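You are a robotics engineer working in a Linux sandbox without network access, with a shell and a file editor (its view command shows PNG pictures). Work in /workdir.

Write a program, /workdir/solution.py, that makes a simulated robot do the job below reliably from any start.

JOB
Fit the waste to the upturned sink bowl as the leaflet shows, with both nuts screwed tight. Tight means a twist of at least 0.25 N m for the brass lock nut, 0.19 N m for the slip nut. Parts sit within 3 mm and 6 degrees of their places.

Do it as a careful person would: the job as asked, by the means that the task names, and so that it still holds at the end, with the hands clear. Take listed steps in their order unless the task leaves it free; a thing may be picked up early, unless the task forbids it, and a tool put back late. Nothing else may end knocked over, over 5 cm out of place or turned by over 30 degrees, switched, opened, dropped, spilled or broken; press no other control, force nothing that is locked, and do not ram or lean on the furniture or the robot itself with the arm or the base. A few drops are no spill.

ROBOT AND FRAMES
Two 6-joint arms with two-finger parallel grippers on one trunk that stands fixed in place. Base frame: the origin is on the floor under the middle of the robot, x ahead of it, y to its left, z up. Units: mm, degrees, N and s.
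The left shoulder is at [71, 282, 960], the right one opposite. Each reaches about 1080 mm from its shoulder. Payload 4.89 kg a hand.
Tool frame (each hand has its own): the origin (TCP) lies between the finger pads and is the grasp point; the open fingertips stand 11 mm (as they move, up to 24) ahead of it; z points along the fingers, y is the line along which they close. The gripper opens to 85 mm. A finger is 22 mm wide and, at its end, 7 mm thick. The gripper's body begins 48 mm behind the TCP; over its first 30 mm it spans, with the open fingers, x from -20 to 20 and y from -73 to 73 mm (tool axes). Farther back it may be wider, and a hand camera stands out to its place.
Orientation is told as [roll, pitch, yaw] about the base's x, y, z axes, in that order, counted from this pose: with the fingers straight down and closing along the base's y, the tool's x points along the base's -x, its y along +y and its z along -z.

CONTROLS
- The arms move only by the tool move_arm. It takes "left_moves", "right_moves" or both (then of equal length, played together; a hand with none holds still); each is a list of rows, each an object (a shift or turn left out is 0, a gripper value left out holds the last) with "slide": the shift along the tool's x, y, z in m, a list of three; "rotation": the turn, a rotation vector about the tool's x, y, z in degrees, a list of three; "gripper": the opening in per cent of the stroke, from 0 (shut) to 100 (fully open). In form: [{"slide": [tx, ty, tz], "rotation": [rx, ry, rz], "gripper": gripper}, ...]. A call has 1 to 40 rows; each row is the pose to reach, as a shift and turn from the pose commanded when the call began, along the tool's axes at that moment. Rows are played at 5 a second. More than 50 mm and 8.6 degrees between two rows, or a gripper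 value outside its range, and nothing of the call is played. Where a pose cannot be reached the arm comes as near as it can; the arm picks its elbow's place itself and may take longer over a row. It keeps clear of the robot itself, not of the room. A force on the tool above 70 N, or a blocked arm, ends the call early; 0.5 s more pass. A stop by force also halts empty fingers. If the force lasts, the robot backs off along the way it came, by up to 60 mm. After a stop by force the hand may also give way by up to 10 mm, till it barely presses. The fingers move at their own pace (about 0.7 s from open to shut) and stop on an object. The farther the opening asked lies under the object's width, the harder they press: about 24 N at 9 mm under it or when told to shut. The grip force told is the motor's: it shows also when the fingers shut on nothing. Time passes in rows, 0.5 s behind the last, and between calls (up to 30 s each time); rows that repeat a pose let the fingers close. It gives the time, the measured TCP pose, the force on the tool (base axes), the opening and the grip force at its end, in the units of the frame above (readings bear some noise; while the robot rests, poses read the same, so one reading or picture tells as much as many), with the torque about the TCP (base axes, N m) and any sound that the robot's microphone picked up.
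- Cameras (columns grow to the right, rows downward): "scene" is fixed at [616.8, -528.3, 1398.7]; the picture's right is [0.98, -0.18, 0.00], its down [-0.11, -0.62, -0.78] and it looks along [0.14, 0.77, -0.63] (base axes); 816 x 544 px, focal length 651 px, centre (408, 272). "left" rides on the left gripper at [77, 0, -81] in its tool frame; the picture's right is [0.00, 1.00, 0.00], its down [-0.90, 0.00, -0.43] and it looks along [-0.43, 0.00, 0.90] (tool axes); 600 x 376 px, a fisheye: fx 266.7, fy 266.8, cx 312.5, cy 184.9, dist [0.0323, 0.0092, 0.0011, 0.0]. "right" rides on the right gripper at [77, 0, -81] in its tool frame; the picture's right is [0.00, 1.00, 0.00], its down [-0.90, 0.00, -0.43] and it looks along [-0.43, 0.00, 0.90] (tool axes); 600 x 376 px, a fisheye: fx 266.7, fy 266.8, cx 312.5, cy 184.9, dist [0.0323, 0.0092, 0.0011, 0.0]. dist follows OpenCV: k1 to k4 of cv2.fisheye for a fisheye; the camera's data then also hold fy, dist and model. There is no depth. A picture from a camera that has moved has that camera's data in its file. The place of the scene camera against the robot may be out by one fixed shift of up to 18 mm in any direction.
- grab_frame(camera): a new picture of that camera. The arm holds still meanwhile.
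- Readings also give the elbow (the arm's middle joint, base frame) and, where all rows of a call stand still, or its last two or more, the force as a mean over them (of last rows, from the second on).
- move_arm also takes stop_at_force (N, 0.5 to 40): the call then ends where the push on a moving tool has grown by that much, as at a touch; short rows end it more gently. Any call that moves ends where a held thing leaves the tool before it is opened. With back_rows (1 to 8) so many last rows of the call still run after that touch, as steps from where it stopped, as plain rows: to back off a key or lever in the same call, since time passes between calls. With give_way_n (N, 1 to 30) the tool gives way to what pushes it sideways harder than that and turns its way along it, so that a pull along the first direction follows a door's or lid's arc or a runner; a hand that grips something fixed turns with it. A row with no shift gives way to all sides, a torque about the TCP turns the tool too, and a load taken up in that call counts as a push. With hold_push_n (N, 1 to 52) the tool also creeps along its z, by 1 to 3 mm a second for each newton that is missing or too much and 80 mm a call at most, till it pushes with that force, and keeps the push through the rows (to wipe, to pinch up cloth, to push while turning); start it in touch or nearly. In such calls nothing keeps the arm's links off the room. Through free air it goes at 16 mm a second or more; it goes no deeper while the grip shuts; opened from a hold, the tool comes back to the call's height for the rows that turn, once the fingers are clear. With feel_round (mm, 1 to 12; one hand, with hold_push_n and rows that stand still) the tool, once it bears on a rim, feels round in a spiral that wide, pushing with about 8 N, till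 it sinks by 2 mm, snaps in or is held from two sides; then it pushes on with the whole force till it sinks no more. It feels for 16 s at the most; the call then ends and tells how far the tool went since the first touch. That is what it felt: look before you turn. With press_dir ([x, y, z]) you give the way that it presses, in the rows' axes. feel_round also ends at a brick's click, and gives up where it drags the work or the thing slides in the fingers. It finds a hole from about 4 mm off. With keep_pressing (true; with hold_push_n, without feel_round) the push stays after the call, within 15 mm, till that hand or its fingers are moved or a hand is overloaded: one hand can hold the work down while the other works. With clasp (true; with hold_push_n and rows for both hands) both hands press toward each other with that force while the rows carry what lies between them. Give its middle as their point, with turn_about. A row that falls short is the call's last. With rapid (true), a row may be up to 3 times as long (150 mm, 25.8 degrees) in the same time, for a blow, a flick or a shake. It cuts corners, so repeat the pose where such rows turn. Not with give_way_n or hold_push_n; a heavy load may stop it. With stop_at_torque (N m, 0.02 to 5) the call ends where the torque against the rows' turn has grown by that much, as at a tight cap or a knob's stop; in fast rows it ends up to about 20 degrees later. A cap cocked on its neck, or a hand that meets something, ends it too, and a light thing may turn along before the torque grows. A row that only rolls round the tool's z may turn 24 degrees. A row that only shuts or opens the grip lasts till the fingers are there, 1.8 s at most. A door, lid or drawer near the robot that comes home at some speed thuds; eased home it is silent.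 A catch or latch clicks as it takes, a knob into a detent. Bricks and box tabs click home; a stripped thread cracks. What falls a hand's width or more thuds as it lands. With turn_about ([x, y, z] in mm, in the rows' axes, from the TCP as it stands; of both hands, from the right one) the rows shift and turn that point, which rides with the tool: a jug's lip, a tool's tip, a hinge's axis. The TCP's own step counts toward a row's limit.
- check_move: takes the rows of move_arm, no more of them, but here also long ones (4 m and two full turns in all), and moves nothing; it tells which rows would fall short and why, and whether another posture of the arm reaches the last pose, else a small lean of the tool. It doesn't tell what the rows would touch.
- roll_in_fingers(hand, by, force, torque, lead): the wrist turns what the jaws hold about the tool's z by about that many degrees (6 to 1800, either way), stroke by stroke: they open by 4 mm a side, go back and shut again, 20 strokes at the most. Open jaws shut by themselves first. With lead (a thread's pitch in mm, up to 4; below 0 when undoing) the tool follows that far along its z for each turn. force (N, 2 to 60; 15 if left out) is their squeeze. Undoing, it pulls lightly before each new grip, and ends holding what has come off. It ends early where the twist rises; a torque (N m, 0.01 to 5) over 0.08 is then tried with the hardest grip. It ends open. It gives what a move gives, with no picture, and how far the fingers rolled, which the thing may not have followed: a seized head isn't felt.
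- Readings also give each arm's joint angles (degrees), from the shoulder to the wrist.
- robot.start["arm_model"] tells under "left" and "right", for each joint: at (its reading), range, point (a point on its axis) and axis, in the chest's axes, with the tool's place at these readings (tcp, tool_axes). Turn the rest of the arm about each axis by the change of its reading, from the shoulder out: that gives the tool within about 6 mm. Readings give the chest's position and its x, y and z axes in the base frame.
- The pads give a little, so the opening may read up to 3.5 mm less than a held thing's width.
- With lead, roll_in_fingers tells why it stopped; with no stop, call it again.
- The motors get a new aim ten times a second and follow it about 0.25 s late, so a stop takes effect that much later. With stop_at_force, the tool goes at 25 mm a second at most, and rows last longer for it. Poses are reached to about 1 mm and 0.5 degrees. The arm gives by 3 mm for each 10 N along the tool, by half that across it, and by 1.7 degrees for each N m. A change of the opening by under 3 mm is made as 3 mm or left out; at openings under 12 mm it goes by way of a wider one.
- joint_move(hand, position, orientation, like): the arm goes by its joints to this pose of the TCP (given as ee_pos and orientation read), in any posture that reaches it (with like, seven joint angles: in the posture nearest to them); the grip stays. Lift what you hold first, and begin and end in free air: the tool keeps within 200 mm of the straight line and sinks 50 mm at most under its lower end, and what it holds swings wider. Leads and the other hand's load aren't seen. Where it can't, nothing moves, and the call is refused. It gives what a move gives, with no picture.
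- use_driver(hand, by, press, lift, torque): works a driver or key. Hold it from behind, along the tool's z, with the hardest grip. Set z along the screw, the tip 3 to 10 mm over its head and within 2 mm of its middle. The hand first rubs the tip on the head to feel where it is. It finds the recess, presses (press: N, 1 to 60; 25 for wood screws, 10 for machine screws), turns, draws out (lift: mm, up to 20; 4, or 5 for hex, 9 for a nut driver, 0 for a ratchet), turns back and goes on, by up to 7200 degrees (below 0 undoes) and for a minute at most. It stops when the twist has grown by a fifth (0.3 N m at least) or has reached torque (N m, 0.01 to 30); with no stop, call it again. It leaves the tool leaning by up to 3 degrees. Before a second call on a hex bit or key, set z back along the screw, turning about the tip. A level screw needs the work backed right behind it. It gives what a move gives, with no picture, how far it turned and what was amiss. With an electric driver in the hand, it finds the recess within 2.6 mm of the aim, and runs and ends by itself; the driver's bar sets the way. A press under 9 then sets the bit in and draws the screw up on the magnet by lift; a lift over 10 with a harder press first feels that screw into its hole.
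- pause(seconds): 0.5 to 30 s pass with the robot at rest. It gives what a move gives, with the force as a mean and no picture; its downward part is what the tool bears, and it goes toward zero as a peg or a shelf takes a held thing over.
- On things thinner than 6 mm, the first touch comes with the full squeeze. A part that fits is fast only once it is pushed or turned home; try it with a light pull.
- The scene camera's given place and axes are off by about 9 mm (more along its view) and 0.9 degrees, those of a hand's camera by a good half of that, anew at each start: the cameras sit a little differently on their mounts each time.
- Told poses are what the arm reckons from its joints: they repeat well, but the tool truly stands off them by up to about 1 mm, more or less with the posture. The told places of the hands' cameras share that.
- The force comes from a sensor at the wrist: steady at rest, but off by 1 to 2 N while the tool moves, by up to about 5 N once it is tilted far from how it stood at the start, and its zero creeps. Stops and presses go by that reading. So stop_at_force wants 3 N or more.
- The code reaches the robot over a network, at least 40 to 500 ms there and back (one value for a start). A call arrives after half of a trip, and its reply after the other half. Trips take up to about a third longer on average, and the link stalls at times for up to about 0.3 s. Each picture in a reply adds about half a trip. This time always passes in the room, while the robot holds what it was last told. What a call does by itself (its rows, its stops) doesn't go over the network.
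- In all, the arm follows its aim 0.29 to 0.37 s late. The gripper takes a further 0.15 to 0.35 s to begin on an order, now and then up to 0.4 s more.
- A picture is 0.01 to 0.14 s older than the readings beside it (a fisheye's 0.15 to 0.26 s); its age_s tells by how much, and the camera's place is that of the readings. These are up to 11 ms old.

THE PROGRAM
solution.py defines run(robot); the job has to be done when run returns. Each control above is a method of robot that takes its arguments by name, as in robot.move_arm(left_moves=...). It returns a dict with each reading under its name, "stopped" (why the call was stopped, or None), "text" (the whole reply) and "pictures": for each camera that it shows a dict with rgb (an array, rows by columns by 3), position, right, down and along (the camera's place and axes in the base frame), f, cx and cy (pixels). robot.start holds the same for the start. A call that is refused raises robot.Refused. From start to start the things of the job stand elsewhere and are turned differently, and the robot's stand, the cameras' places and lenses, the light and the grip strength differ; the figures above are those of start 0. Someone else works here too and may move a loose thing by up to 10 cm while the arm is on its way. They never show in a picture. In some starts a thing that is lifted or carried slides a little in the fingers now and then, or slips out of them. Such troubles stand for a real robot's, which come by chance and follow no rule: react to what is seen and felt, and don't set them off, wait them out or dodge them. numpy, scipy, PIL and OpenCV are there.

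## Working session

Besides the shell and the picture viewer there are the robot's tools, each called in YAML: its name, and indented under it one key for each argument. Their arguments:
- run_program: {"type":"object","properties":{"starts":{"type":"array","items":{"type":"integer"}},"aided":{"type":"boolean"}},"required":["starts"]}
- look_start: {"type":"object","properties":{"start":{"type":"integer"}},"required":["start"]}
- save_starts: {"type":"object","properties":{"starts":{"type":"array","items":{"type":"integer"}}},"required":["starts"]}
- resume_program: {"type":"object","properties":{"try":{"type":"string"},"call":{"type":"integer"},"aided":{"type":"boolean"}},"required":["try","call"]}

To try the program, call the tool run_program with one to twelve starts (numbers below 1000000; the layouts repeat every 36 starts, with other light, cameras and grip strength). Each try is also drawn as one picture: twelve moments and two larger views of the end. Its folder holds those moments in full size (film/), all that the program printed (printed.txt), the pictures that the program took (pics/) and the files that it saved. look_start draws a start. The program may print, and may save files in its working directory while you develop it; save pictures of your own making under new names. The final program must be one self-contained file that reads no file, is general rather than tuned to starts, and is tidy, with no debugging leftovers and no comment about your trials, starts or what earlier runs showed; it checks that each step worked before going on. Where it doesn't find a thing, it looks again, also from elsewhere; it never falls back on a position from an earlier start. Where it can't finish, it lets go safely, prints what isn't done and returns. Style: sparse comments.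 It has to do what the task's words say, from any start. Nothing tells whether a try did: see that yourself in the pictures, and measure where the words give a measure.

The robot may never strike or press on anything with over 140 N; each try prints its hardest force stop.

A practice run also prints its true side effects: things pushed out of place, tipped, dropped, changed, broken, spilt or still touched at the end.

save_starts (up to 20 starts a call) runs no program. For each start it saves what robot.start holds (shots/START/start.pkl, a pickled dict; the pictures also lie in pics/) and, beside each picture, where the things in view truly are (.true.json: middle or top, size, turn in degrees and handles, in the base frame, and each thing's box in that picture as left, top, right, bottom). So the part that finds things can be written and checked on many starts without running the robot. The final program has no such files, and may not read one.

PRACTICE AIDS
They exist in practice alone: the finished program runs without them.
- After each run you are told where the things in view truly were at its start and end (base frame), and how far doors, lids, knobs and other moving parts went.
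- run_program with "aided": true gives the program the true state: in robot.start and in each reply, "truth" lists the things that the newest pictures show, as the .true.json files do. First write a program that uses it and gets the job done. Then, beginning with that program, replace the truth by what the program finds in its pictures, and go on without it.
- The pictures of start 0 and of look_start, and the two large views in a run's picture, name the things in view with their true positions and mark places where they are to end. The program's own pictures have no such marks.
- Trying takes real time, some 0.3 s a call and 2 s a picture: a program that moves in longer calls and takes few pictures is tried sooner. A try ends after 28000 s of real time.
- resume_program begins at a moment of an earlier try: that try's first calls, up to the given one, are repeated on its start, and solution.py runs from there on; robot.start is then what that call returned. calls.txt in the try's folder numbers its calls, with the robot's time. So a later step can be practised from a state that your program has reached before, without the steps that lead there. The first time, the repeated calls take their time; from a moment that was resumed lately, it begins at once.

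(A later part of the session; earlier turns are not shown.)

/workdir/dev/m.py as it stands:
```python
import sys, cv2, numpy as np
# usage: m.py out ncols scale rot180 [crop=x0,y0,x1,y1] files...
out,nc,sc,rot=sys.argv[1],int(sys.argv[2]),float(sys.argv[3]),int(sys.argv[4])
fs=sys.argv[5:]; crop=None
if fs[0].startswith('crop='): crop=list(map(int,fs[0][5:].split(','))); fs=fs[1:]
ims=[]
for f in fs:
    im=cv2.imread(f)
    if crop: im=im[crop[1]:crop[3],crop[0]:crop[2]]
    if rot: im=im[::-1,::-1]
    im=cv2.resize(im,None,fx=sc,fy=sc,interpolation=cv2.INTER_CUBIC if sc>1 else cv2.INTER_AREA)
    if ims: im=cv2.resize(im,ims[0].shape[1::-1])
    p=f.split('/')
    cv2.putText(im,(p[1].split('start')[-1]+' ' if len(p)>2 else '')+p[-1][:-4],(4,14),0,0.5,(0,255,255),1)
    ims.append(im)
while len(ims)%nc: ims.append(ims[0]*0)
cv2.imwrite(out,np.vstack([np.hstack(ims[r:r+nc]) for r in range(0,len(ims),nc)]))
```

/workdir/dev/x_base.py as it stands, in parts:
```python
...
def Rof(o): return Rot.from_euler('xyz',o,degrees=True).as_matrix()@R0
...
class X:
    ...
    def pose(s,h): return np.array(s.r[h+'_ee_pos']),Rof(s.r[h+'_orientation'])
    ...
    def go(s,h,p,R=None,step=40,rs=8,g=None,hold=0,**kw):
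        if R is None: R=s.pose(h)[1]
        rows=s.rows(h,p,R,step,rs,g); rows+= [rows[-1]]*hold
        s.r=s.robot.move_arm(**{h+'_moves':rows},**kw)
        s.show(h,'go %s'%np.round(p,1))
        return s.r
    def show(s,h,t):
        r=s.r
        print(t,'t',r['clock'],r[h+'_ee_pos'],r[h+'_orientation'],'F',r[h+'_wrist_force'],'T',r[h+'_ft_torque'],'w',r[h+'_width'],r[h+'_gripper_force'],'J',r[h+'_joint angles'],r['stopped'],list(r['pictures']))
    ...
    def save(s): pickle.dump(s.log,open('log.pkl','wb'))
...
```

View /workdir/v/a.jpg

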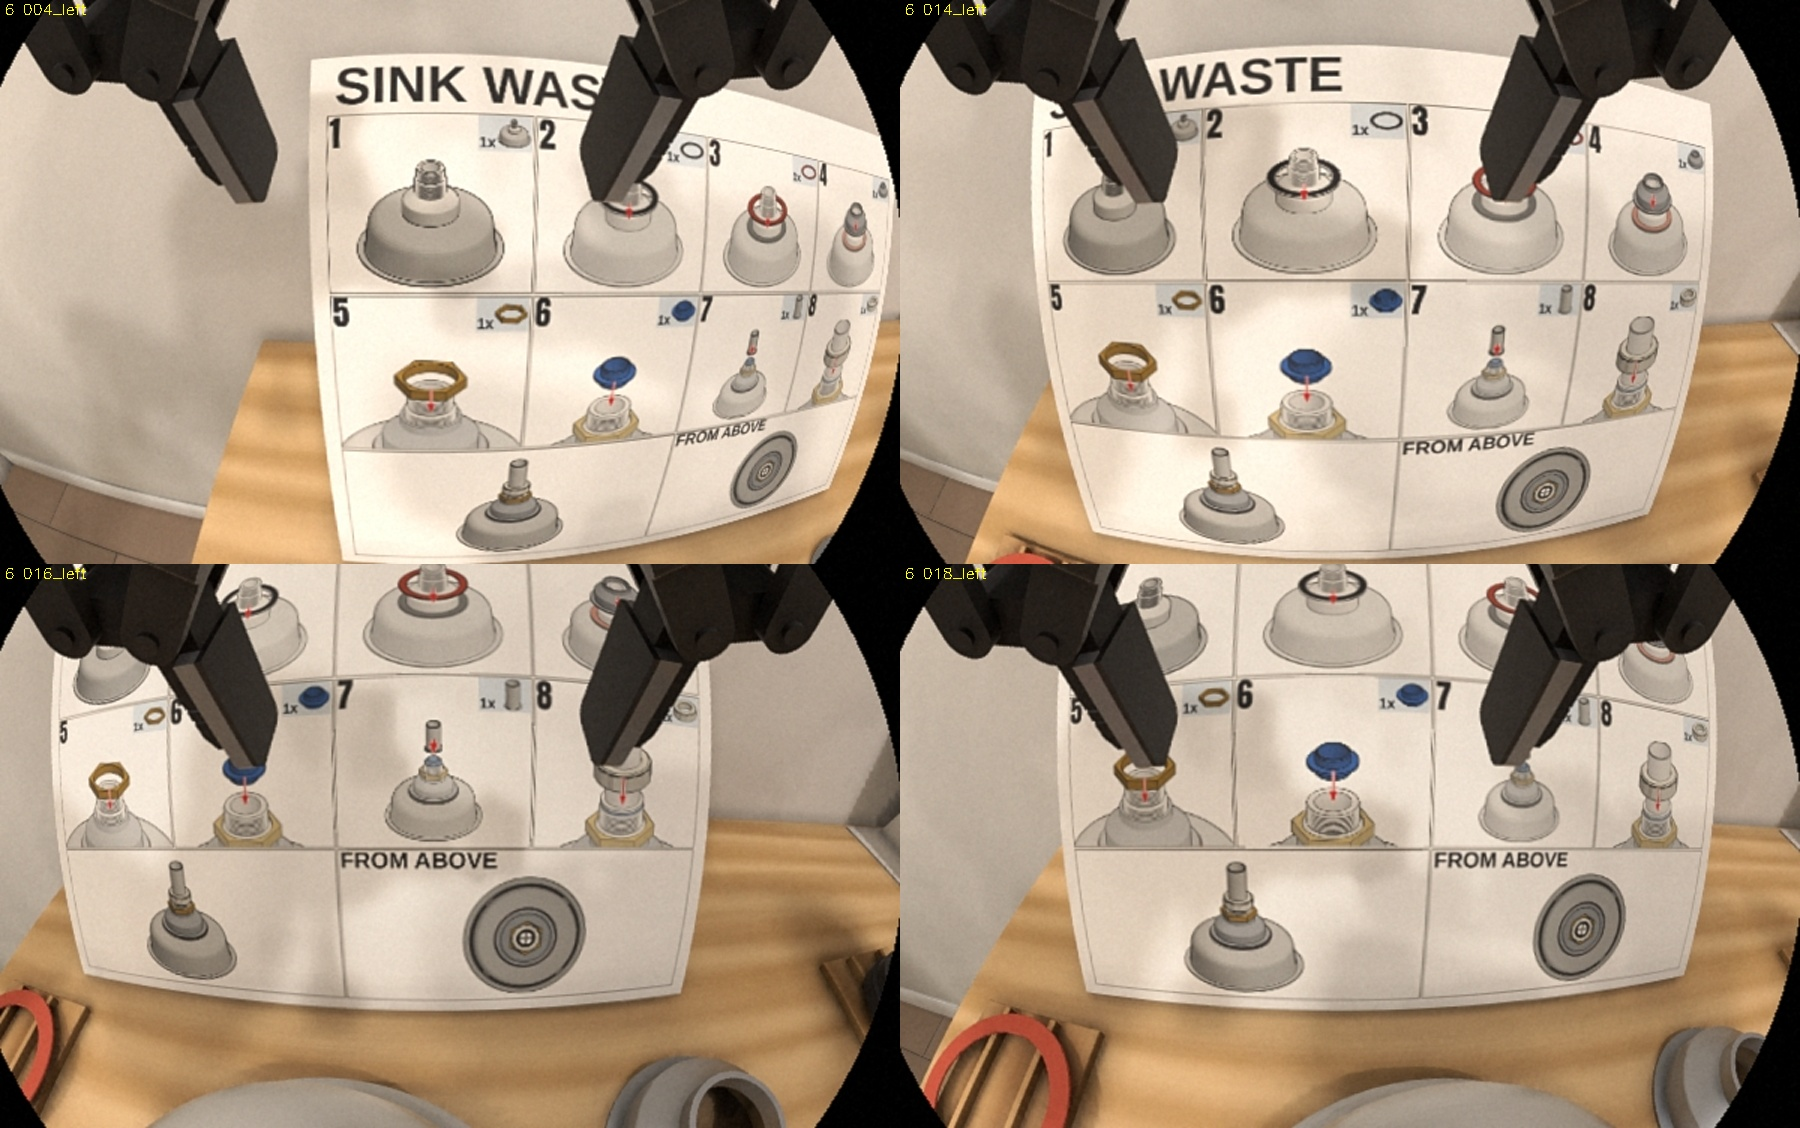

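View /workdir/v/b.jpg

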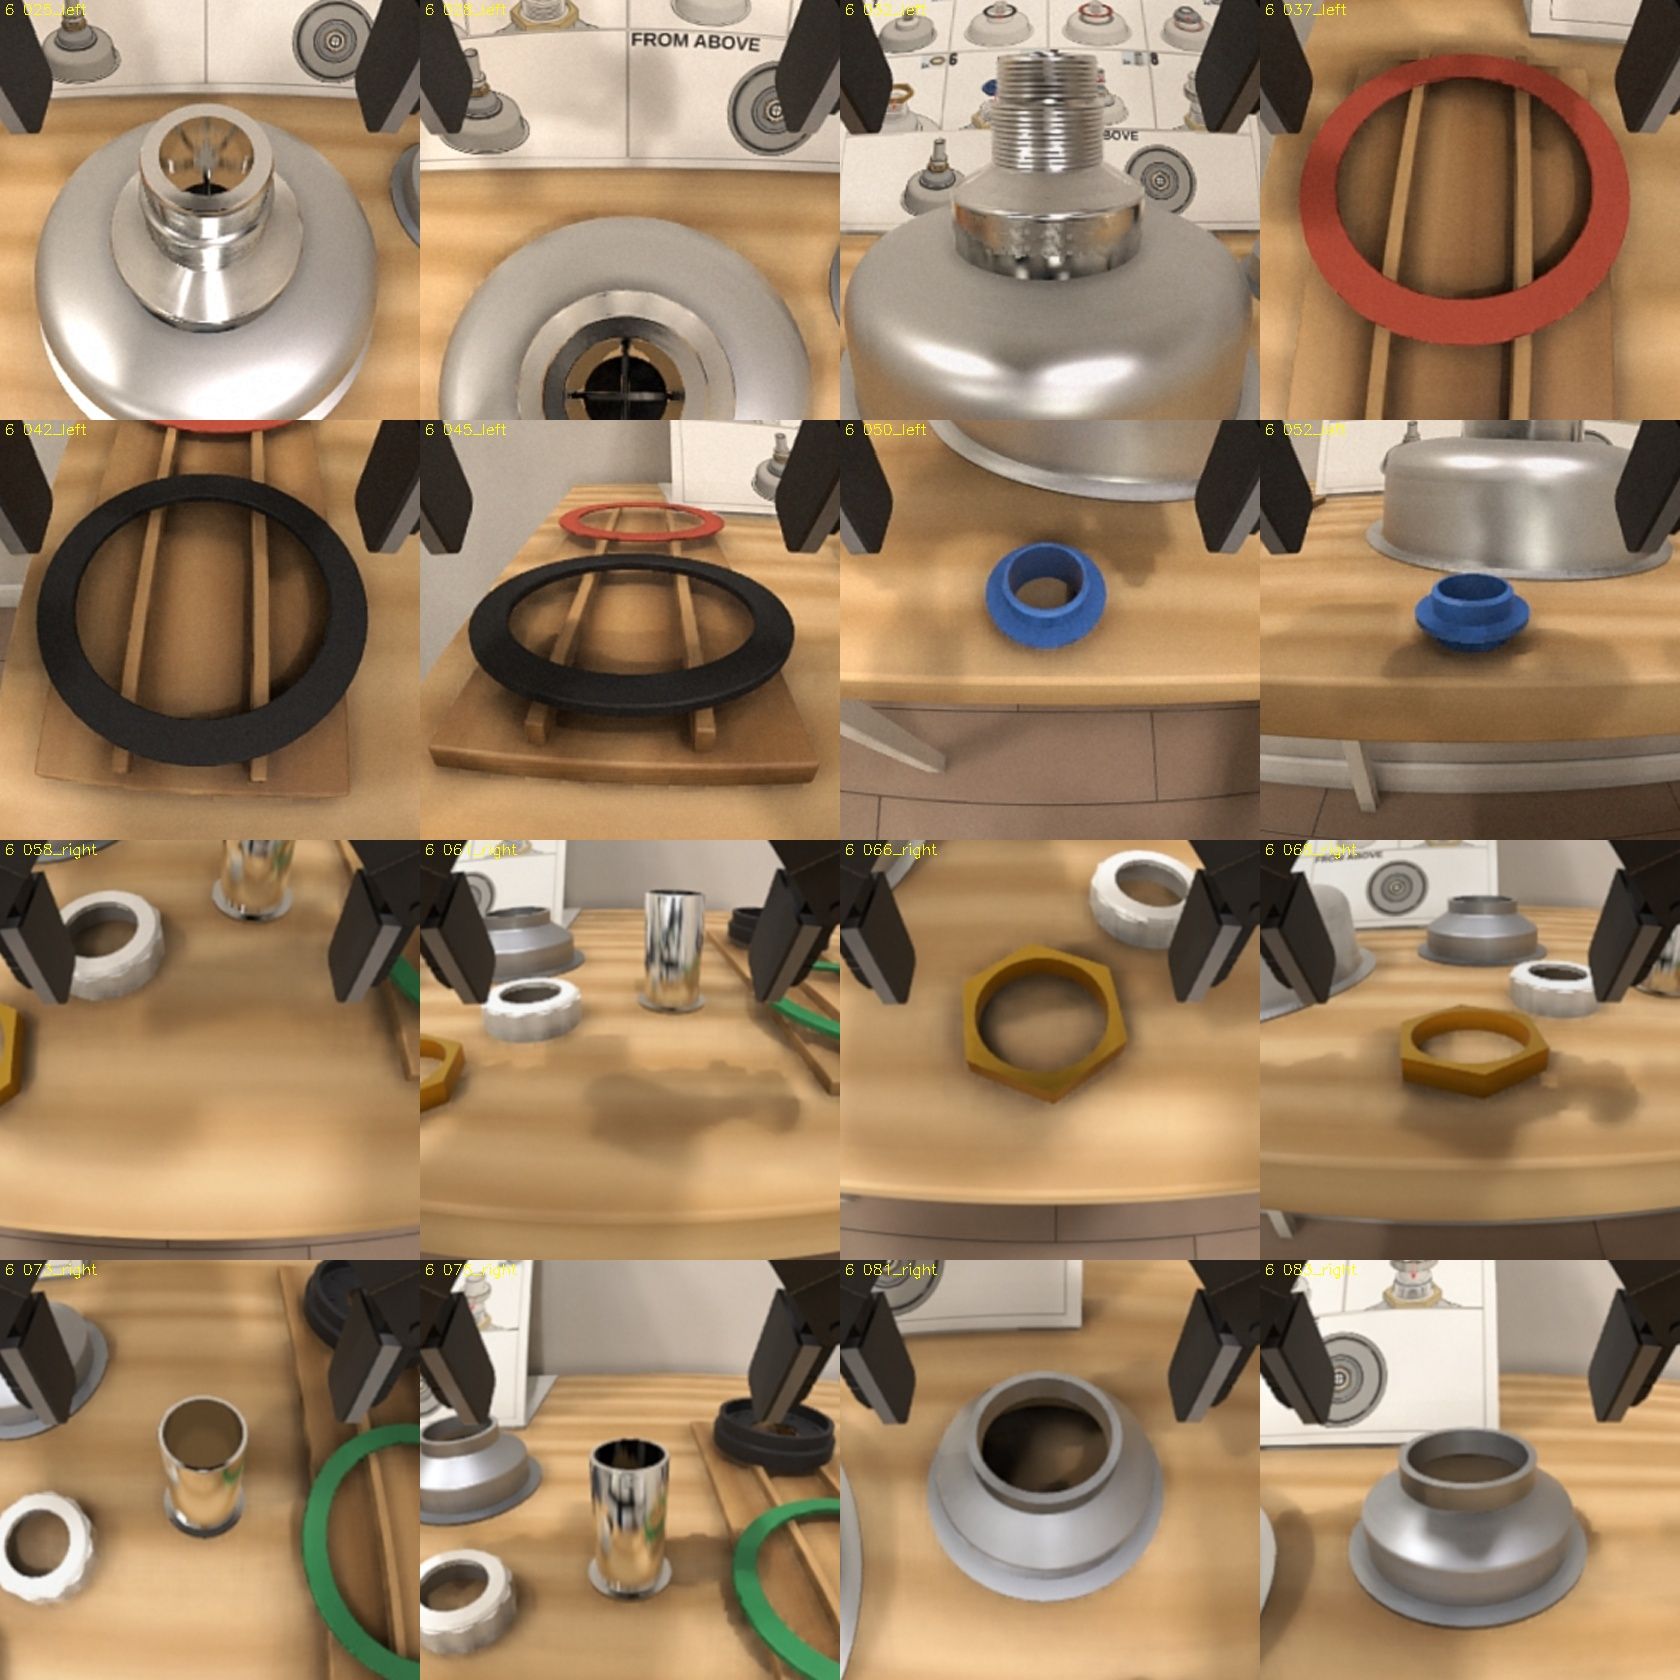

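```bash
cd /workdir
cat > /tmp/k.py <<'E'
import pickle, numpy as np
s=pickle.load(open('shots/0/start.pkl','rb'))
for h in ('left','right'):
    m=s['arm_model'][h]; P=np.array(m['point']); A=np.array(m['axis']); n=A[1]; e=np.cross(n,[0,0,1])
    Q=np.vstack([P,m['tcp']])-P[0]
    L=np.c_[Q@e,Q@n,Q[:,2]]; print(L.round(1)); print(np.hypot(*np.diff(L[:,[0,2]],axis=0).T))
log=pickle.load(open('runs/004_start6/log.pkl','rb'))
print(log[10]['truth'][:2]); print({k:v for k,v in log[10]['pictures']['left'].items() if k!='rgb'})
for i in range(36):
    s=pickle.load(open(f'shots/{i}/start.pkl','rb'))
    if i<8: print([(p['f'],p.get('fy'),p['cx'],p['cy'],p.get('dist')) for p in s['pictures'].values()])
E
python3 /tmp/k.py; grep -n "truth\|True" runs/004_start6/pics/025_left.json; P=runs/004_start6/pics; python3 dev/m.py v/a.jpg 2 4 1 crop=210,130,410,310 $P/032_left.png $P/052_left.png
```

```text
[[   0.     0.     0. ]
 [  -0.  -138.     0. ]
 [  -0.  -138.     0. ]
 [  56.8   -7.   421.2]
 [ 438.5   -7.   331.8]
 [ 438.4 -134.   331.8]
 [ 538.2 -134.1  231.6]
 [ 537.9 -134.2   89.6]]
[2.13200000e-02 0.00000000e+00 4.25018982e+02 3.91995197e+02
 5.61300000e-02 1.41418273e+02 1.42000332e+02]
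[[  0.    0.    0. ]
 [  0.  138.    0. ]
 [  0.  138.    0. ]
 [ 48.5   7.  422.2]
 [428.6   7.  326.9]
 [428.7 134.  326.9]
 [528.7 134.1 226.9]
 [528.8 134.3  84.9]]
[1.40800000e-02 0.00000000e+00 4.24974253e+02 3.91913710e+02
 4.09200000e-02 1.41437309e+02 1.42000009e+02]
[{'name': 'rubber seal', 'centre': [691.0, 235.0, 756.0], 'size': [110.0, 110.0, 4.0], 'yaw': -88.0, 'tilt': 0, 'foot_top_z': [754.0, 758.0]}, {'name': 'fibre ring', 'centre': [835.0, 239.0, 755.0], 'size': [110.0, 110.0, 2.0], 'yaw': -88.0, 'tilt': 0, 'foot_top_z': [754.0, 756.0]}]
{'position': array([712.2, -11.6, 996.3]), 'right': array([-0.0802,  0.9968, -0.0062]), 'down': array([0.9004, 0.0752, 0.4286]), 'along': array([ 0.4277,  0.0288, -0.9034]), 'f': 266.7, 'cx': 312.5, 'cy': 184.9, 'fy': 266.8, 'dist': array([0.0323, 0.0092, 0.0011, 0.    ]), 'model': 'fisheye', 'age_s': 0.219}
[(651.1, None, 408.0, 272.0, None), (266.7, 266.8, 312.5, 184.9, array([0.0323, 0.0092, 0.0011, 0.    ])), (266.7, 266.8, 312.5, 184.9, array([0.0323, 0.0092, 0.0011, 0.    ]))]
[(706.3, None, 408.0, 272.0, None), (266.7, 266.8, 312.5, 184.9, array([0.0323, 0.0092, 0.0011, 0.    ])), (266.7, 266.8, 312.5, 184.9, array([0.0323, 0.0092, 0.0011, 0.    ]))]
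[(738.4, None, 408.0, 272.0, None), (266.7, 266.8, 312.5, 184.9, array([0.0323, 0.0092, 0.0011, 0.    ])), (266.7, 266.8, 312.5, 184.9, array([0.0323, 0.0092, 0.0011, 0.    ]))]
[(712.5, None, 408.0, 272.0, None), (266.7, 266.8, 312.5, 184.9, array([0.0323, 0.0092, 0.0011, 0.    ])), (266.7, 266.8, 312.5, 184.9, array([0.0323, 0.0092, 0.0011, 0.    ]))]
[(687.3, None, 408.0, 272.0, None), (266.7, 266.8, 312.5, 184.9, array([0.0323, 0.0092, 0.0011, 0.    ])), (266.7, 266.8, 312.5, 184.9, array([0.0323, 0.0092, 0.0011, 0.    ]))]
[(652.5, None, 408.0, 272.0, None), (266.7, 266.8, 312.5, 184.9, array([0.0323, 0.0092, 0.0011, 0.    ])), (266.7, 266.8, 312.5, 184.9, array([0.0323, 0.0092, 0.0011, 0.    ]))]
[(729.0, None, 408.0, 272.0, None), (266.7, 266.8, 312.5, 184.9, array([0.0323, 0.0092, 0.0011, 0.    ])), (266.7, 266.8, 312.5, 184.9, array([0.0323, 0.0092, 0.0011, 0.    ]))]
[(689.2, None, 408.0, 272.0, None), (266.7, 266.8, 312.5, 184.9, array([0.0323, 0.0092, 0.0011, 0.    ])), (266.7, 266.8, 312.5, 184.9, array([0.0323, 0.0092, 0.0011, 0.    ]))]
```

View /workdir/v/a.jpg

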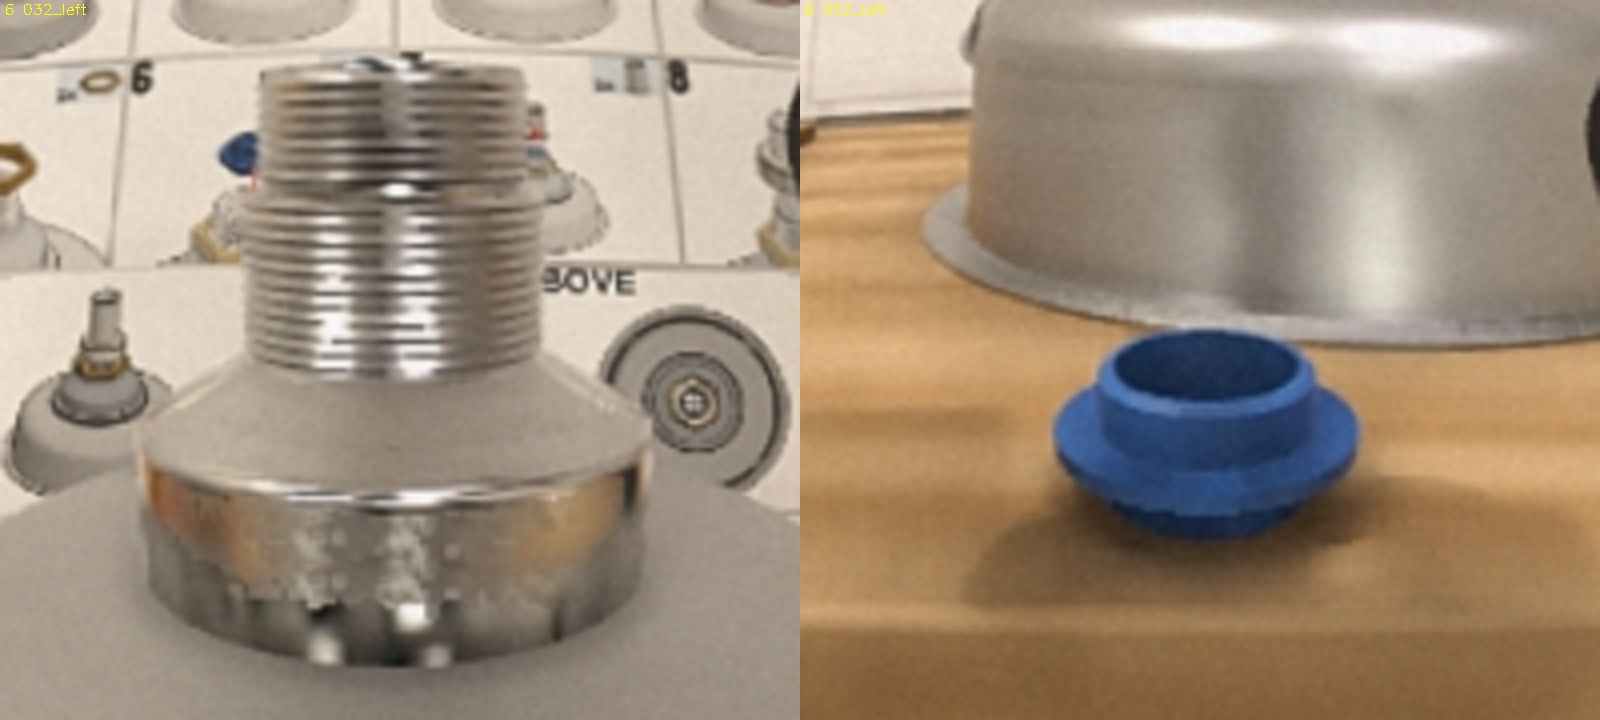

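```bash
cd /workdir; cat dev/x_base.py > solution.py; cat >> solution.py <<'E'
def run(robot):
    x=X(robot)
    T={t['name']:t for t in robot.start['truth']}
    def snap(h,tag):
        r=x.snap(h); r['tag']=tag; r['read']={k:v for k,v in x.r.items() if k.startswith(h)}
        T.update({t['name']:t for t in r['truth']})
    b=np.array(T['upturned sink bowl']['centre']); b[2]=T['upturned sink bowl']['foot_top_z'][0]
    def around(h,n,yaws):
        c=np.array(T[n]['centre']); c[2]=b[2]
        x.go(h,c+[0,0,220],Rof([0,0,0]),hold=2); snap(h,n)
        c=np.array(T[n]['centre']); c[2]=T[n]['foot_top_z'][1]
        for y in yaws:
            x.go(h,c+[0,0,45 if 'bowl' in n or 'pipe' in n else 60],Rof([0,0,y]),hold=2); snap(h,n)
        x.go(h,c+[0,0,15],Rof([0,0,0]),hold=2); snap(h,n)
        x.go(h,c+[-10,0,25],Rof([0,-30,0]),hold=2); snap(h,n)
        c[2]=b[2]
        x.go(h,c+[0,0,220],Rof([0,0,0]))
    h='left'
    for n in ('rubber seal','fibre ring','upturned sink bowl','flanged washer'): around(h,n,(-70,70,0))
    p=x.pose(h)[0]+[40,100,-60]
    for g in (100,70,40,20,0,100):
        x.go(h,p,Rof([0,0,0]),g=g,hold=6); snap(h,'fingers')
    for d in (0.3,0.3,0.3,0.3,-0.3,-0.3,-0.3,-0.3,0,0,1,1,-1,-1,5,5,-5,-5,20,-20,20,-20):
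        x.r=robot.move_arm(left_moves=[dict(slide=[d/1000,0,0])]*3); x.show(h,'d %s'%d)
    x.go(h,[500,400,1050],Rof([0,0,0]))
    h='right'
    for n in ('slip nut','brass lock nut','tail pipe','pressure cup','upturned sink bowl','flanged washer'): around(h,n,(-70,70,0))
    p=x.pose(h)[0]+[40,-130,-60]
    for g in (100,70,40,20,0,100):
        x.go(h,p,Rof([0,0,0]),g=g,hold=6); snap(h,'fingers')
    x.log.append(robot.start)
    x.save()
E
```

```text
(no output)
```

run_program:
  starts: [19]
  aided: true

```text
start 19: the program ran to its end; ended at 278 s after 177 calls; force stops 0; side effects: none; picture: runs/005_start19/film.png
truly, at the start (base frame, mm): rubber seal middle [698.0, 219.0, 752.0], turned -105.0 degrees; fibre ring middle [837.0, 181.0, 751.0], turned -105.0 degrees; pressure cup middle [791.0, -248.0, 755.0], turned -70.0 degrees; flanged washer middle [606.0, -29.0, 743.0], turned -138.0 degrees; tail pipe middle [648.0, -268.0, 766.0], turned 81.0 degrees; brass lock nut middle [657.0, -185.0, 739.0], turned -73.0 degrees; slip nut middle [578.0, -278.0, 742.0], turned -27.0 degrees; chamber gasket middle [643.0, -429.0, 752.0], turned -97.0 degrees; gasket board middle [718.0, -438.0, 742.0], turned -97.0 degrees; upturned sink bowl middle [760.0, -25.0, 805.0], turned -97.0 degrees; splash guard middle [797.0, -448.0, 761.0], turned -97.0 degrees; ring board middle [767.0, 200.0, 742.0], turned -105.0 degrees; knurled hub nut middle [554.0, -654.0, 745.0], turned -97.0 degrees; grind ring middle [776.0, -592.0, 751.0], turned -97.0 degrees; steel turntable middle [650.0, -666.0, 744.0], turned -97.0 degrees
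truly, at the end (base frame, mm): rubber seal middle [698.0, 219.0, 752.0], turned -105.0 degrees; fibre ring middle [837.0, 181.0, 751.0], turned -105.0 degrees; pressure cup middle [791.0, -248.0, 755.0], turned -70.0 degrees; flanged washer middle [606.0, -29.0, 743.0], turned -138.0 degrees; tail pipe middle [642.0, -270.0, 766.0], turned 73.0 degrees; brass lock nut middle [657.0, -185.0, 739.0], turned -73.0 degrees; slip nut middle [578.0, -278.0, 742.0], turned -27.0 degrees; upturned sink bowl middle [760.0, -25.0, 805.0], turned -97.0 degrees; chamber gasket middle [643.0, -429.0, 752.0], turned -97.0 degrees; gasket board middle [718.0, -438.0, 742.0], turned -97.0 degrees; splash guard middle [797.0, -448.0, 761.0], turned -97.0 degrees; sink waste leaflet middle [1007.0, -56.0, 867.0], turned -97.0 degrees; ring board middle [767.0, 200.0, 742.0], turned -105.0 degrees
.4, 0.0, 85.5, 152.7, 101.8, 20.8] None []
go [760. -25. 954.] t 240.6 [759.9, -25.2, 953.8] [0.3, 0.0, -0.1] F [0.1, 0.3, -0.7] T [-0.02, 0.02, 0.0] w 85.1 0.0 J [19.7, 45.8, 0.0, 53.2, 99.0, 89.7, 19.8] None []
go [606. -29. 954.] t 242.7 [606.3, -29.8, 954.8] [-0.3, 0.1, 0.0] F [0.3, -0.1, 0.0] T [0.02, 0.04, 0.01] w 85.1 0.0 J [24.1, 27.1, 0.0, 84.0, 110.9, 90.3, 24.1] None []
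go [606. -29. 812.] t 246.2 [606.0, -28.7, 812.0] [-0.1, 0.1, -69.8] F [-0.2, -0.2, 0.1] T [0.03, -0.01, 0.01] w 85.1 0.1 J [24.1, 36.7, 0.0, 92.3, 128.9, 89.9, 93.9] None []
go [606. -29. 812.] t 251.5 [606.2, -28.7, 812.3] [0.1, 0.0, 70.1] F [0.2, -0.4, 0.2] T [0.07, 0.03, 0.01] w 85.1 0.0 J [24.1, 36.7, 0.0, 92.3, 128.9, 90.0, -46.0] None []
go [606. -29. 812.] t 254.9 [605.8, -29.8, 811.5] [0.0, 0.1, -0.1] F [-0.2, 0.2, -0.2] T [-0.03, -0.03, 0.01] w 85.1 0.1 J [24.0, 36.6, 0.0, 92.5, 129.1, 90.0, 24.1] None []
go [606. -29. 767.] t 256.9 [606.2, -28.3, 767.2] [0.0, 0.0, 0.0] F [-0.2, -0.2, 0.4] T [0.03, -0.02, 0.01] w 85.1 0.1 J [24.1, 40.7, 0.0, 93.4, 134.1, 90.0, 24.2] None []
go [596. -29. 777.] t 259.4 [595.7, -29.8, 777.1] [-0.1, -30.4, 0.1] F [-1.2, -0.6, -0.5] T [0.06, -0.18, 0.04] w 85.1 0.1 J [29.7, 40.3, 0.0, 111.0, 178.2, 104.6, 26.2] None []
go [606. -29. 954.] t 261.8 [606.0, -28.7, 954.1] [0.1, 0.2, 0.0] F [-0.3, -0.4, -0.8] T [0.06, -0.03, -0.01] w 85.1 0.2 J [24.1, 27.1, 0.0, 84.2, 111.2, 89.9, 24.0] None []
go [ 646.  -158.7  894.1] t 264.7 [646.3, -159.0, 894.2] [0.0, 0.2, 0.0] F [0.0, 0.3, 0.0] T [-0.04, 0.01, 0.01] w 85.1 0.1 J [11.9, 26.9, 0.0, 94.1, 120.9, 89.9, 11.9] None []
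go [ 646.  -158.7  894.1] t 267.3 [646.2, -159.1, 894.1] [-0.1, -0.3, 0.0] F [0.0, 0.1, 0.0] T [-0.02, 0.01, 0.0] w 59.2 0.0 J [12.0, 26.8, 0.0, 94.5, 121.6, 90.2, 12.0] None []
go [ 646.  -158.7  894.1] t 270.0 [645.5, -158.2, 893.9] [-0.1, -0.3, 0.0] F [0.1, 0.2, -0.2] T [-0.03, 0.02, 0.01] w 34.0 0.0 J [12.1, 26.8, 0.0, 94.6, 121.6, 90.2, 12.1] None []
go [ 646.  -158.7  894.1] t 272.7 [646.8, -158.4, 894.1] [0.1, 0.4, 0.0] F [-0.2, -0.1, -0.1] T [0.01, -0.02, 0.01] w 17.3 0.0 J [11.9, 27.1, 0.0, 93.8, 120.6, 89.8, 11.9] None []
go [ 646.  -158.7  894.1] t 275.3 [645.6, -159.1, 894.1] [0.3, 0.0, 0.0] F [-0.1, 0.3, -0.1] T [-0.05, 0.0, 0.01] w 0.0 18.1 J [11.8, 26.8, 0.0, 94.5, 121.4, 89.7, 11.8] None []
go [ 646.  -158.7  894.1] t 277.9 [646.1, -158.9, 894.1] [-0.2, 0.0, 0.1] F [0.0, 0.1, -0.7] T [-0.01, 0.02, 0.0] w 84.8 0.2 J [12.0, 26.9, 0.0, 94.2, 121.1, 90.2, 12.0] None []
```

```bash
cd /workdir; grep -B7 "^d " runs/005*/printed.txt | cut -c1-140
```

```text
go [606. -29. 954.] t 84.2 [605.7, -28.9, 953.4] [0.1, -0.1, -0.1] F [-0.3, 0.3, -0.7] T [-0.01, -0.01, -0.04] w 85.1 0.2 J [28.5, 31.6, 0.0
go [645.7  71.1 893.4] t 87.1 [646.2, 71.4, 893.5] [0.0, 0.2, 0.3] F [-0.2, -0.4, 0.0] T [0.08, -0.03, 0.01] w 85.1 0.0 J [19.4, 31.8, 0.0, 
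go [645.7  71.1 893.4] t 89.7 [645.2, 70.9, 893.4] [0.0, 0.2, -0.2] F [0.5, 0.2, 0.4] T [-0.01, 0.08, -0.01] w 59.2 0.0 J [19.4, 31.7, 0.0, 
go [645.7  71.1 893.4] t 92.3 [646.0, 71.3, 893.4] [0.2, -0.2, 0.3] F [-0.1, 0.2, -0.2] T [-0.02, -0.01, 0.0] w 34.4 0.1 J [19.5, 31.7, 0.0,
go [645.7  71.1 893.4] t 94.9 [645.4, 71.0, 893.6] [-0.3, -0.1, -0.1] F [0.3, 0.3, -0.3] T [-0.02, 0.05, 0.01] w 17.3 0.2 J [19.4, 31.6, 0.0
go [645.7  71.1 893.4] t 97.6 [645.4, 70.9, 893.7] [0.1, 0.2, -0.1] F [0.4, 0.1, -0.2] T [0.0, 0.08, 0.0] w 0.0 17.6 J [19.5, 31.8, 0.0, 86.
go [645.7  71.1 893.4] t 100.2 [646.4, 71.4, 892.8] [-0.1, 0.0, -0.1] F [0.2, 0.2, 0.0] T [-0.02, 0.04, 0.0] w 84.8 0.0 J [19.4, 31.8, 0.0, 
d 0.3 t 102.1 [646.4, 71.4, 892.9] [-0.1, 0.0, -0.1] F [0.2, 0.1, 0.2] T [-0.01, 0.06, 0.0] w 84.8 0.0 J [19.4, 31.8, 0.0, 86.6, 118.4, 89.9
d 0.3 t 103.6 [645.4, 71.5, 892.9] [-0.1, 0.0, -0.1] F [0.2, 0.0, -0.1] T [0.02, 0.04, -0.02] w 84.8 0.1 J [19.4, 31.7, 0.0, 86.8, 118.5, 89
d 0.3 t 105.1 [645.4, 71.5, 892.9] [-0.1, 0.0, -0.1] F [0.3, 0.1, -0.3] T [0.01, 0.05, -0.02] w 84.8 0.1 J [19.4, 31.7, 0.0, 86.8, 118.5, 89
d 0.3 t 106.6 [645.4, 71.5, 892.9] [-0.1, 0.0, -0.1] F [0.3, -0.1, 0.0] T [0.03, 0.05, -0.03] w 84.8 0.0 J [19.4, 31.7, 0.0, 86.8, 118.5, 89
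d -0.3 t 108.1 [645.4, 71.5, 892.9] [-0.1, 0.0, -0.1] F [0.4, 0.2, -0.2] T [-0.01, 0.07, -0.02] w 84.8 0.1 J [19.4, 31.7, 0.0, 86.8, 118.5, 
d -0.3 t 109.6 [645.4, 71.5, 892.9] [-0.1, 0.0, -0.1] F [0.5, 0.1, 0.0] T [0.01, 0.09, -0.02] w 84.8 0.0 J [19.4, 31.7, 0.0, 86.8, 118.5, 89
d -0.3 t 111.1 [645.4, 71.5, 892.9] [-0.1, 0.0, -0.1] F [0.4, 0.3, -0.2] T [-0.02, 0.06, -0.01] w 84.8 0.0 J [19.4, 31.7, 0.0, 86.8, 118.5, 
d -0.3 t 112.6 [645.4, 71.5, 892.9] [-0.1, 0.0, -0.1] F [0.4, 0.1, -0.3] T [0.01, 0.06, -0.03] w 84.8 0.0 J [19.4, 31.7, 0.0, 86.8, 118.5, 8
d 0 t 114.1 [645.4, 71.5, 892.9] [-0.1, 0.0, -0.1] F [0.2, 0.2, 0.1] T [0.0, 0.03, -0.02] w 84.8 0.1 J [19.4, 31.7, 0.0, 86.8, 118.5, 89.9, 
d 0 t 115.6 [645.4, 71.5, 892.9] [-0.1, 0.0, -0.1] F [0.3, 0.4, 0.0] T [-0.04, 0.06, -0.02] w 84.8 0.2 J [19.4, 31.7, 0.0, 86.8, 118.5, 89.9
d 1 t 117.1 [645.4, 71.5, 892.9] [-0.1, 0.0, -0.1] F [0.3, 0.3, 0.0] T [-0.02, 0.05, -0.02] w 84.8 0.1 J [19.4, 31.7, 0.0, 86.8, 118.5, 89.9
d 1 t 118.6 [644.4, 71.2, 892.9] [-0.1, 0.0, -0.1] F [0.3, 0.5, 0.2] T [-0.04, 0.05, -0.02] w 84.8 0.1 J [19.4, 31.6, 0.0, 86.9, 118.5, 89.9
d -1 t 120.1 [645.1, 71.4, 893.0] [-0.1, 0.0, -0.1] F [-0.1, -0.2, 0.1] T [0.05, -0.01, -0.01] w 84.8 0.1 J [19.4, 31.6, 0.0, 86.8, 118.5, 8
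d -1 t 121.6 [646.1, 72.1, 892.9] [-0.1, 0.0, -0.1] F [0.4, 0.2, 0.3] T [0.01, 0.09, 0.0] w 84.8 0.0 J [19.3, 31.7, 0.0, 86.7, 118.4, 89.9, 
d 5 t 123.1 [641.3, 71.6, 892.9] [-0.1, 0.0, -0.1] F [0.4, 0.2, 0.1] T [0.0, 0.06, -0.01] w 84.8 0.0 J [19.5, 31.2, 0.0, 87.5, 118.7, 89.9, 
d 5 t 124.5 [636.3, 71.2, 892.8] [-0.1, 0.0, -0.1] F [0.3, 0.0, 0.2] T [0.02, 0.04, 0.0] w 84.8 0.1 J [19.7, 30.8, 0.0, 88.3, 119.1, 89.9, 1
d -5 t 126.0 [640.8, 71.8, 892.7] [-0.1, 0.0, -0.1] F [-0.3, 0.0, 0.3] T [0.01, -0.03, 0.0] w 84.8 0.1 J [19.5, 31.2, 0.0, 87.6, 118.8, 89.9
d -5 t 127.5 [645.8, 71.8, 893.2] [-0.1, 0.0, -0.1] F [0.1, 0.0, -0.1] T [0.01, 0.03, 0.0] w 84.8 0.2 J [19.3, 31.7, 0.0, 86.8, 118.5, 89.9,
d 20 t 129.1 [625.9, 71.5, 892.6] [-0.1, 0.0, -0.1] F [0.0, 0.2, -0.1] T [0.0, 0.0, -0.01] w 84.8 0.2 J [20.0, 29.7, 0.0, 90.0, 119.8, 89.9,
d -20 t 130.5 [646.1, 71.7, 893.0] [-0.1, 0.0, -0.1] F [0.0, 0.3, 0.0] T [-0.03, 0.02, 0.0] w 84.8 0.2 J [19.4, 31.8, 0.0, 86.7, 118.4, 89.9
d 20 t 132.0 [625.6, 71.3, 892.7] [-0.1, 0.0, -0.1] F [0.0, 0.1, -0.2] T [0.02, 0.03, -0.02] w 84.8 0.1 J [20.0, 29.7, 0.0, 90.1, 119.8, 89.
d -20 t 133.5 [646.2, 71.4, 893.1] [-0.1, 0.0, -0.1] F [-0.2, 0.1, -0.3] T [-0.01, 0.0, 0.0] w 84.8 0.0 J [19.4, 31.8, 0.0, 86.6, 118.4, 89.
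```

```bash
cd /workdir; cat > /tmp/k.py <<'E'
import sys; sys.path.insert(0,'dev')
from x_base import *
np.set_printoptions(precision=2,suppress=True,linewidth=200)
log=pickle.load(open('runs/005_start19/log.pkl','rb'))
st=log.pop()
for h in ('left','right'):
    out=[]
    for r in [dict(st,read=st)]+log:
        if h not in r['pictures']: continue
        p=r['pictures'][h]; R=Rof(r['read'][h+'_orientation']); t=np.array(r['read'][h+'_ee_pos'])
        C=np.array([p['right'],p['down'],p['along']]).T
        out.append(np.r_[R.T@(p['position']-t),Rot.from_matrix(R.T@C).as_euler('xyz',degrees=True)])
    out=np.array(out); print(out[:3]); print(out.mean(0),out.std(0))
for i in range(8):
    st=pickle.load(open(f'shots/{i}/start.pkl','rb'))
    for h in ('left','right'):
        p=st['pictures'][h]; R=Rof(st[h+'_orientation']); t=np.array(st[h+'_ee_pos'])
        C=np.array([p['right'],p['down'],p['along']]).T
        print(i,h,np.r_[R.T@(p['position']-t),Rot.from_matrix(R.T@C).as_euler('xyz',degrees=True)], np.array(st['arm_model'][h]['tcp'])+[0,0,960]-t, np.array(st['chest position'])-[0,0,960])
ims=[r['pictures'][h]['rgb'][::-1,::-1,::-1][:220,50:550] for h in ('left','right') for r in log if r['tag']=='fingers' and h in r['pictures']]
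ims=[cv2.resize(ims[i],None,fx=1.8,fy=1.8,interpolation=cv2.INTER_CUBIC) for i in (0,6,2,8,4,10)]
im=np.vstack([np.hstack(ims[i:i+2]) for i in range(0,6,2)])
cv2.imwrite('v/a.jpg',(255*(im/255.)**0.7).astype(np.uint8))
E
python3 /tmp/k.py
```

```text
[[ 78.3   -0.14 -82.8  -25.59   0.01  89.97]
 [ 78.3   -0.34 -82.9  -25.58   0.02  89.97]
 [ 78.27  -0.01 -83.1  -25.47   0.    89.99]]
[ 78.07  -0.13 -82.93 -25.53   0.01  90.  ] [0.15 0.13 0.16 0.03 0.03 0.03]
[[ 76.9    0.6  -83.3  -25.54   0.03  90.02]
 [ 76.5    0.8  -83.2  -25.54   0.03  90.02]
 [ 76.69   0.32 -83.27 -25.5    0.07  89.94]]
[ 76.67   0.6  -83.43 -25.52   0.01  90.  ] [0.17 0.17 0.17 0.03 0.04 0.04]
0 left [ 78.04  -0.38 -83.06 -25.45   0.03  89.97] [0. 0. 0.] [-0.2  0.   0. ]
0 right [ 76.4    0.85 -83.5  -25.49  -0.04  90.04] [ 0.2  0.1 -0.1] [-0.2  0.   0. ]
1 left [ 78.1    0.2  -83.   -25.4    0.05  89.98] [-0.2  0.4  0.1] [0.1 0.  0.2]
1 right [ 76.65   0.5  -83.43 -25.38   0.09  89.91] [ 0.1  0.3 -0.1] [0.1 0.  0.2]
2 left [ 77.9   -0.33 -83.   -25.48  -0.03  90.06] [ 0.   0.1 -0.1] [-0.  -0.2 -0.2]
2 right [ 76.8    0.6  -83.5  -25.48  -0.08  90.03] [0.1 0.  0. ] [-0.  -0.2 -0.2]
3 left [ 78.3   -0.4  -82.9  -25.48  -0.01  89.99] [-0.2 -0.2  0. ] [-0.  -0.1  0.1]
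3 right [ 76.7    0.55 -83.5  -25.49  -0.04  89.94] [0.2 0.1 0. ] [-0.  -0.1  0.1]
4 left [ 78.2   -0.1  -82.8  -25.41  -0.02  90.04] [-0.1  0.2 -0.1] [-0.3 -0.   0.1]
4 right [ 76.8    0.5  -83.7  -25.5   -0.07  90.07] [0.1 0.  0.2] [-0.3 -0.   0.1]
5 left [ 78.1    0.04 -83.1  -25.51   0.01  89.9 ] [ 0.  -0.1  0.1] [-0.   0.  -0.1]
5 right [ 76.76   0.57 -83.43 -25.52  -0.01  89.83] [-0.1 -0.1  0. ] [-0.   0.  -0.1]
6 left [ 78.1   -0.1  -83.1  -25.45  -0.11  90.02] [0.  0.1 0.1] [-0.1  0.2 -0.1]
6 right [ 76.9    0.7  -83.6  -25.47  -0.09  90.04] [0.2 0.1 0.2] [-0.1  0.2 -0.1]
7 left [ 77.9    0.   -83.1  -25.45   0.05  89.97] [-0.1  0.  -0.1] [0.1 0.  0. ]
7 right [ 76.7    0.5  -83.3  -25.5    0.07  89.97] [ 0.  -0.1 -0.1] [0.1 0.  0. ]
```

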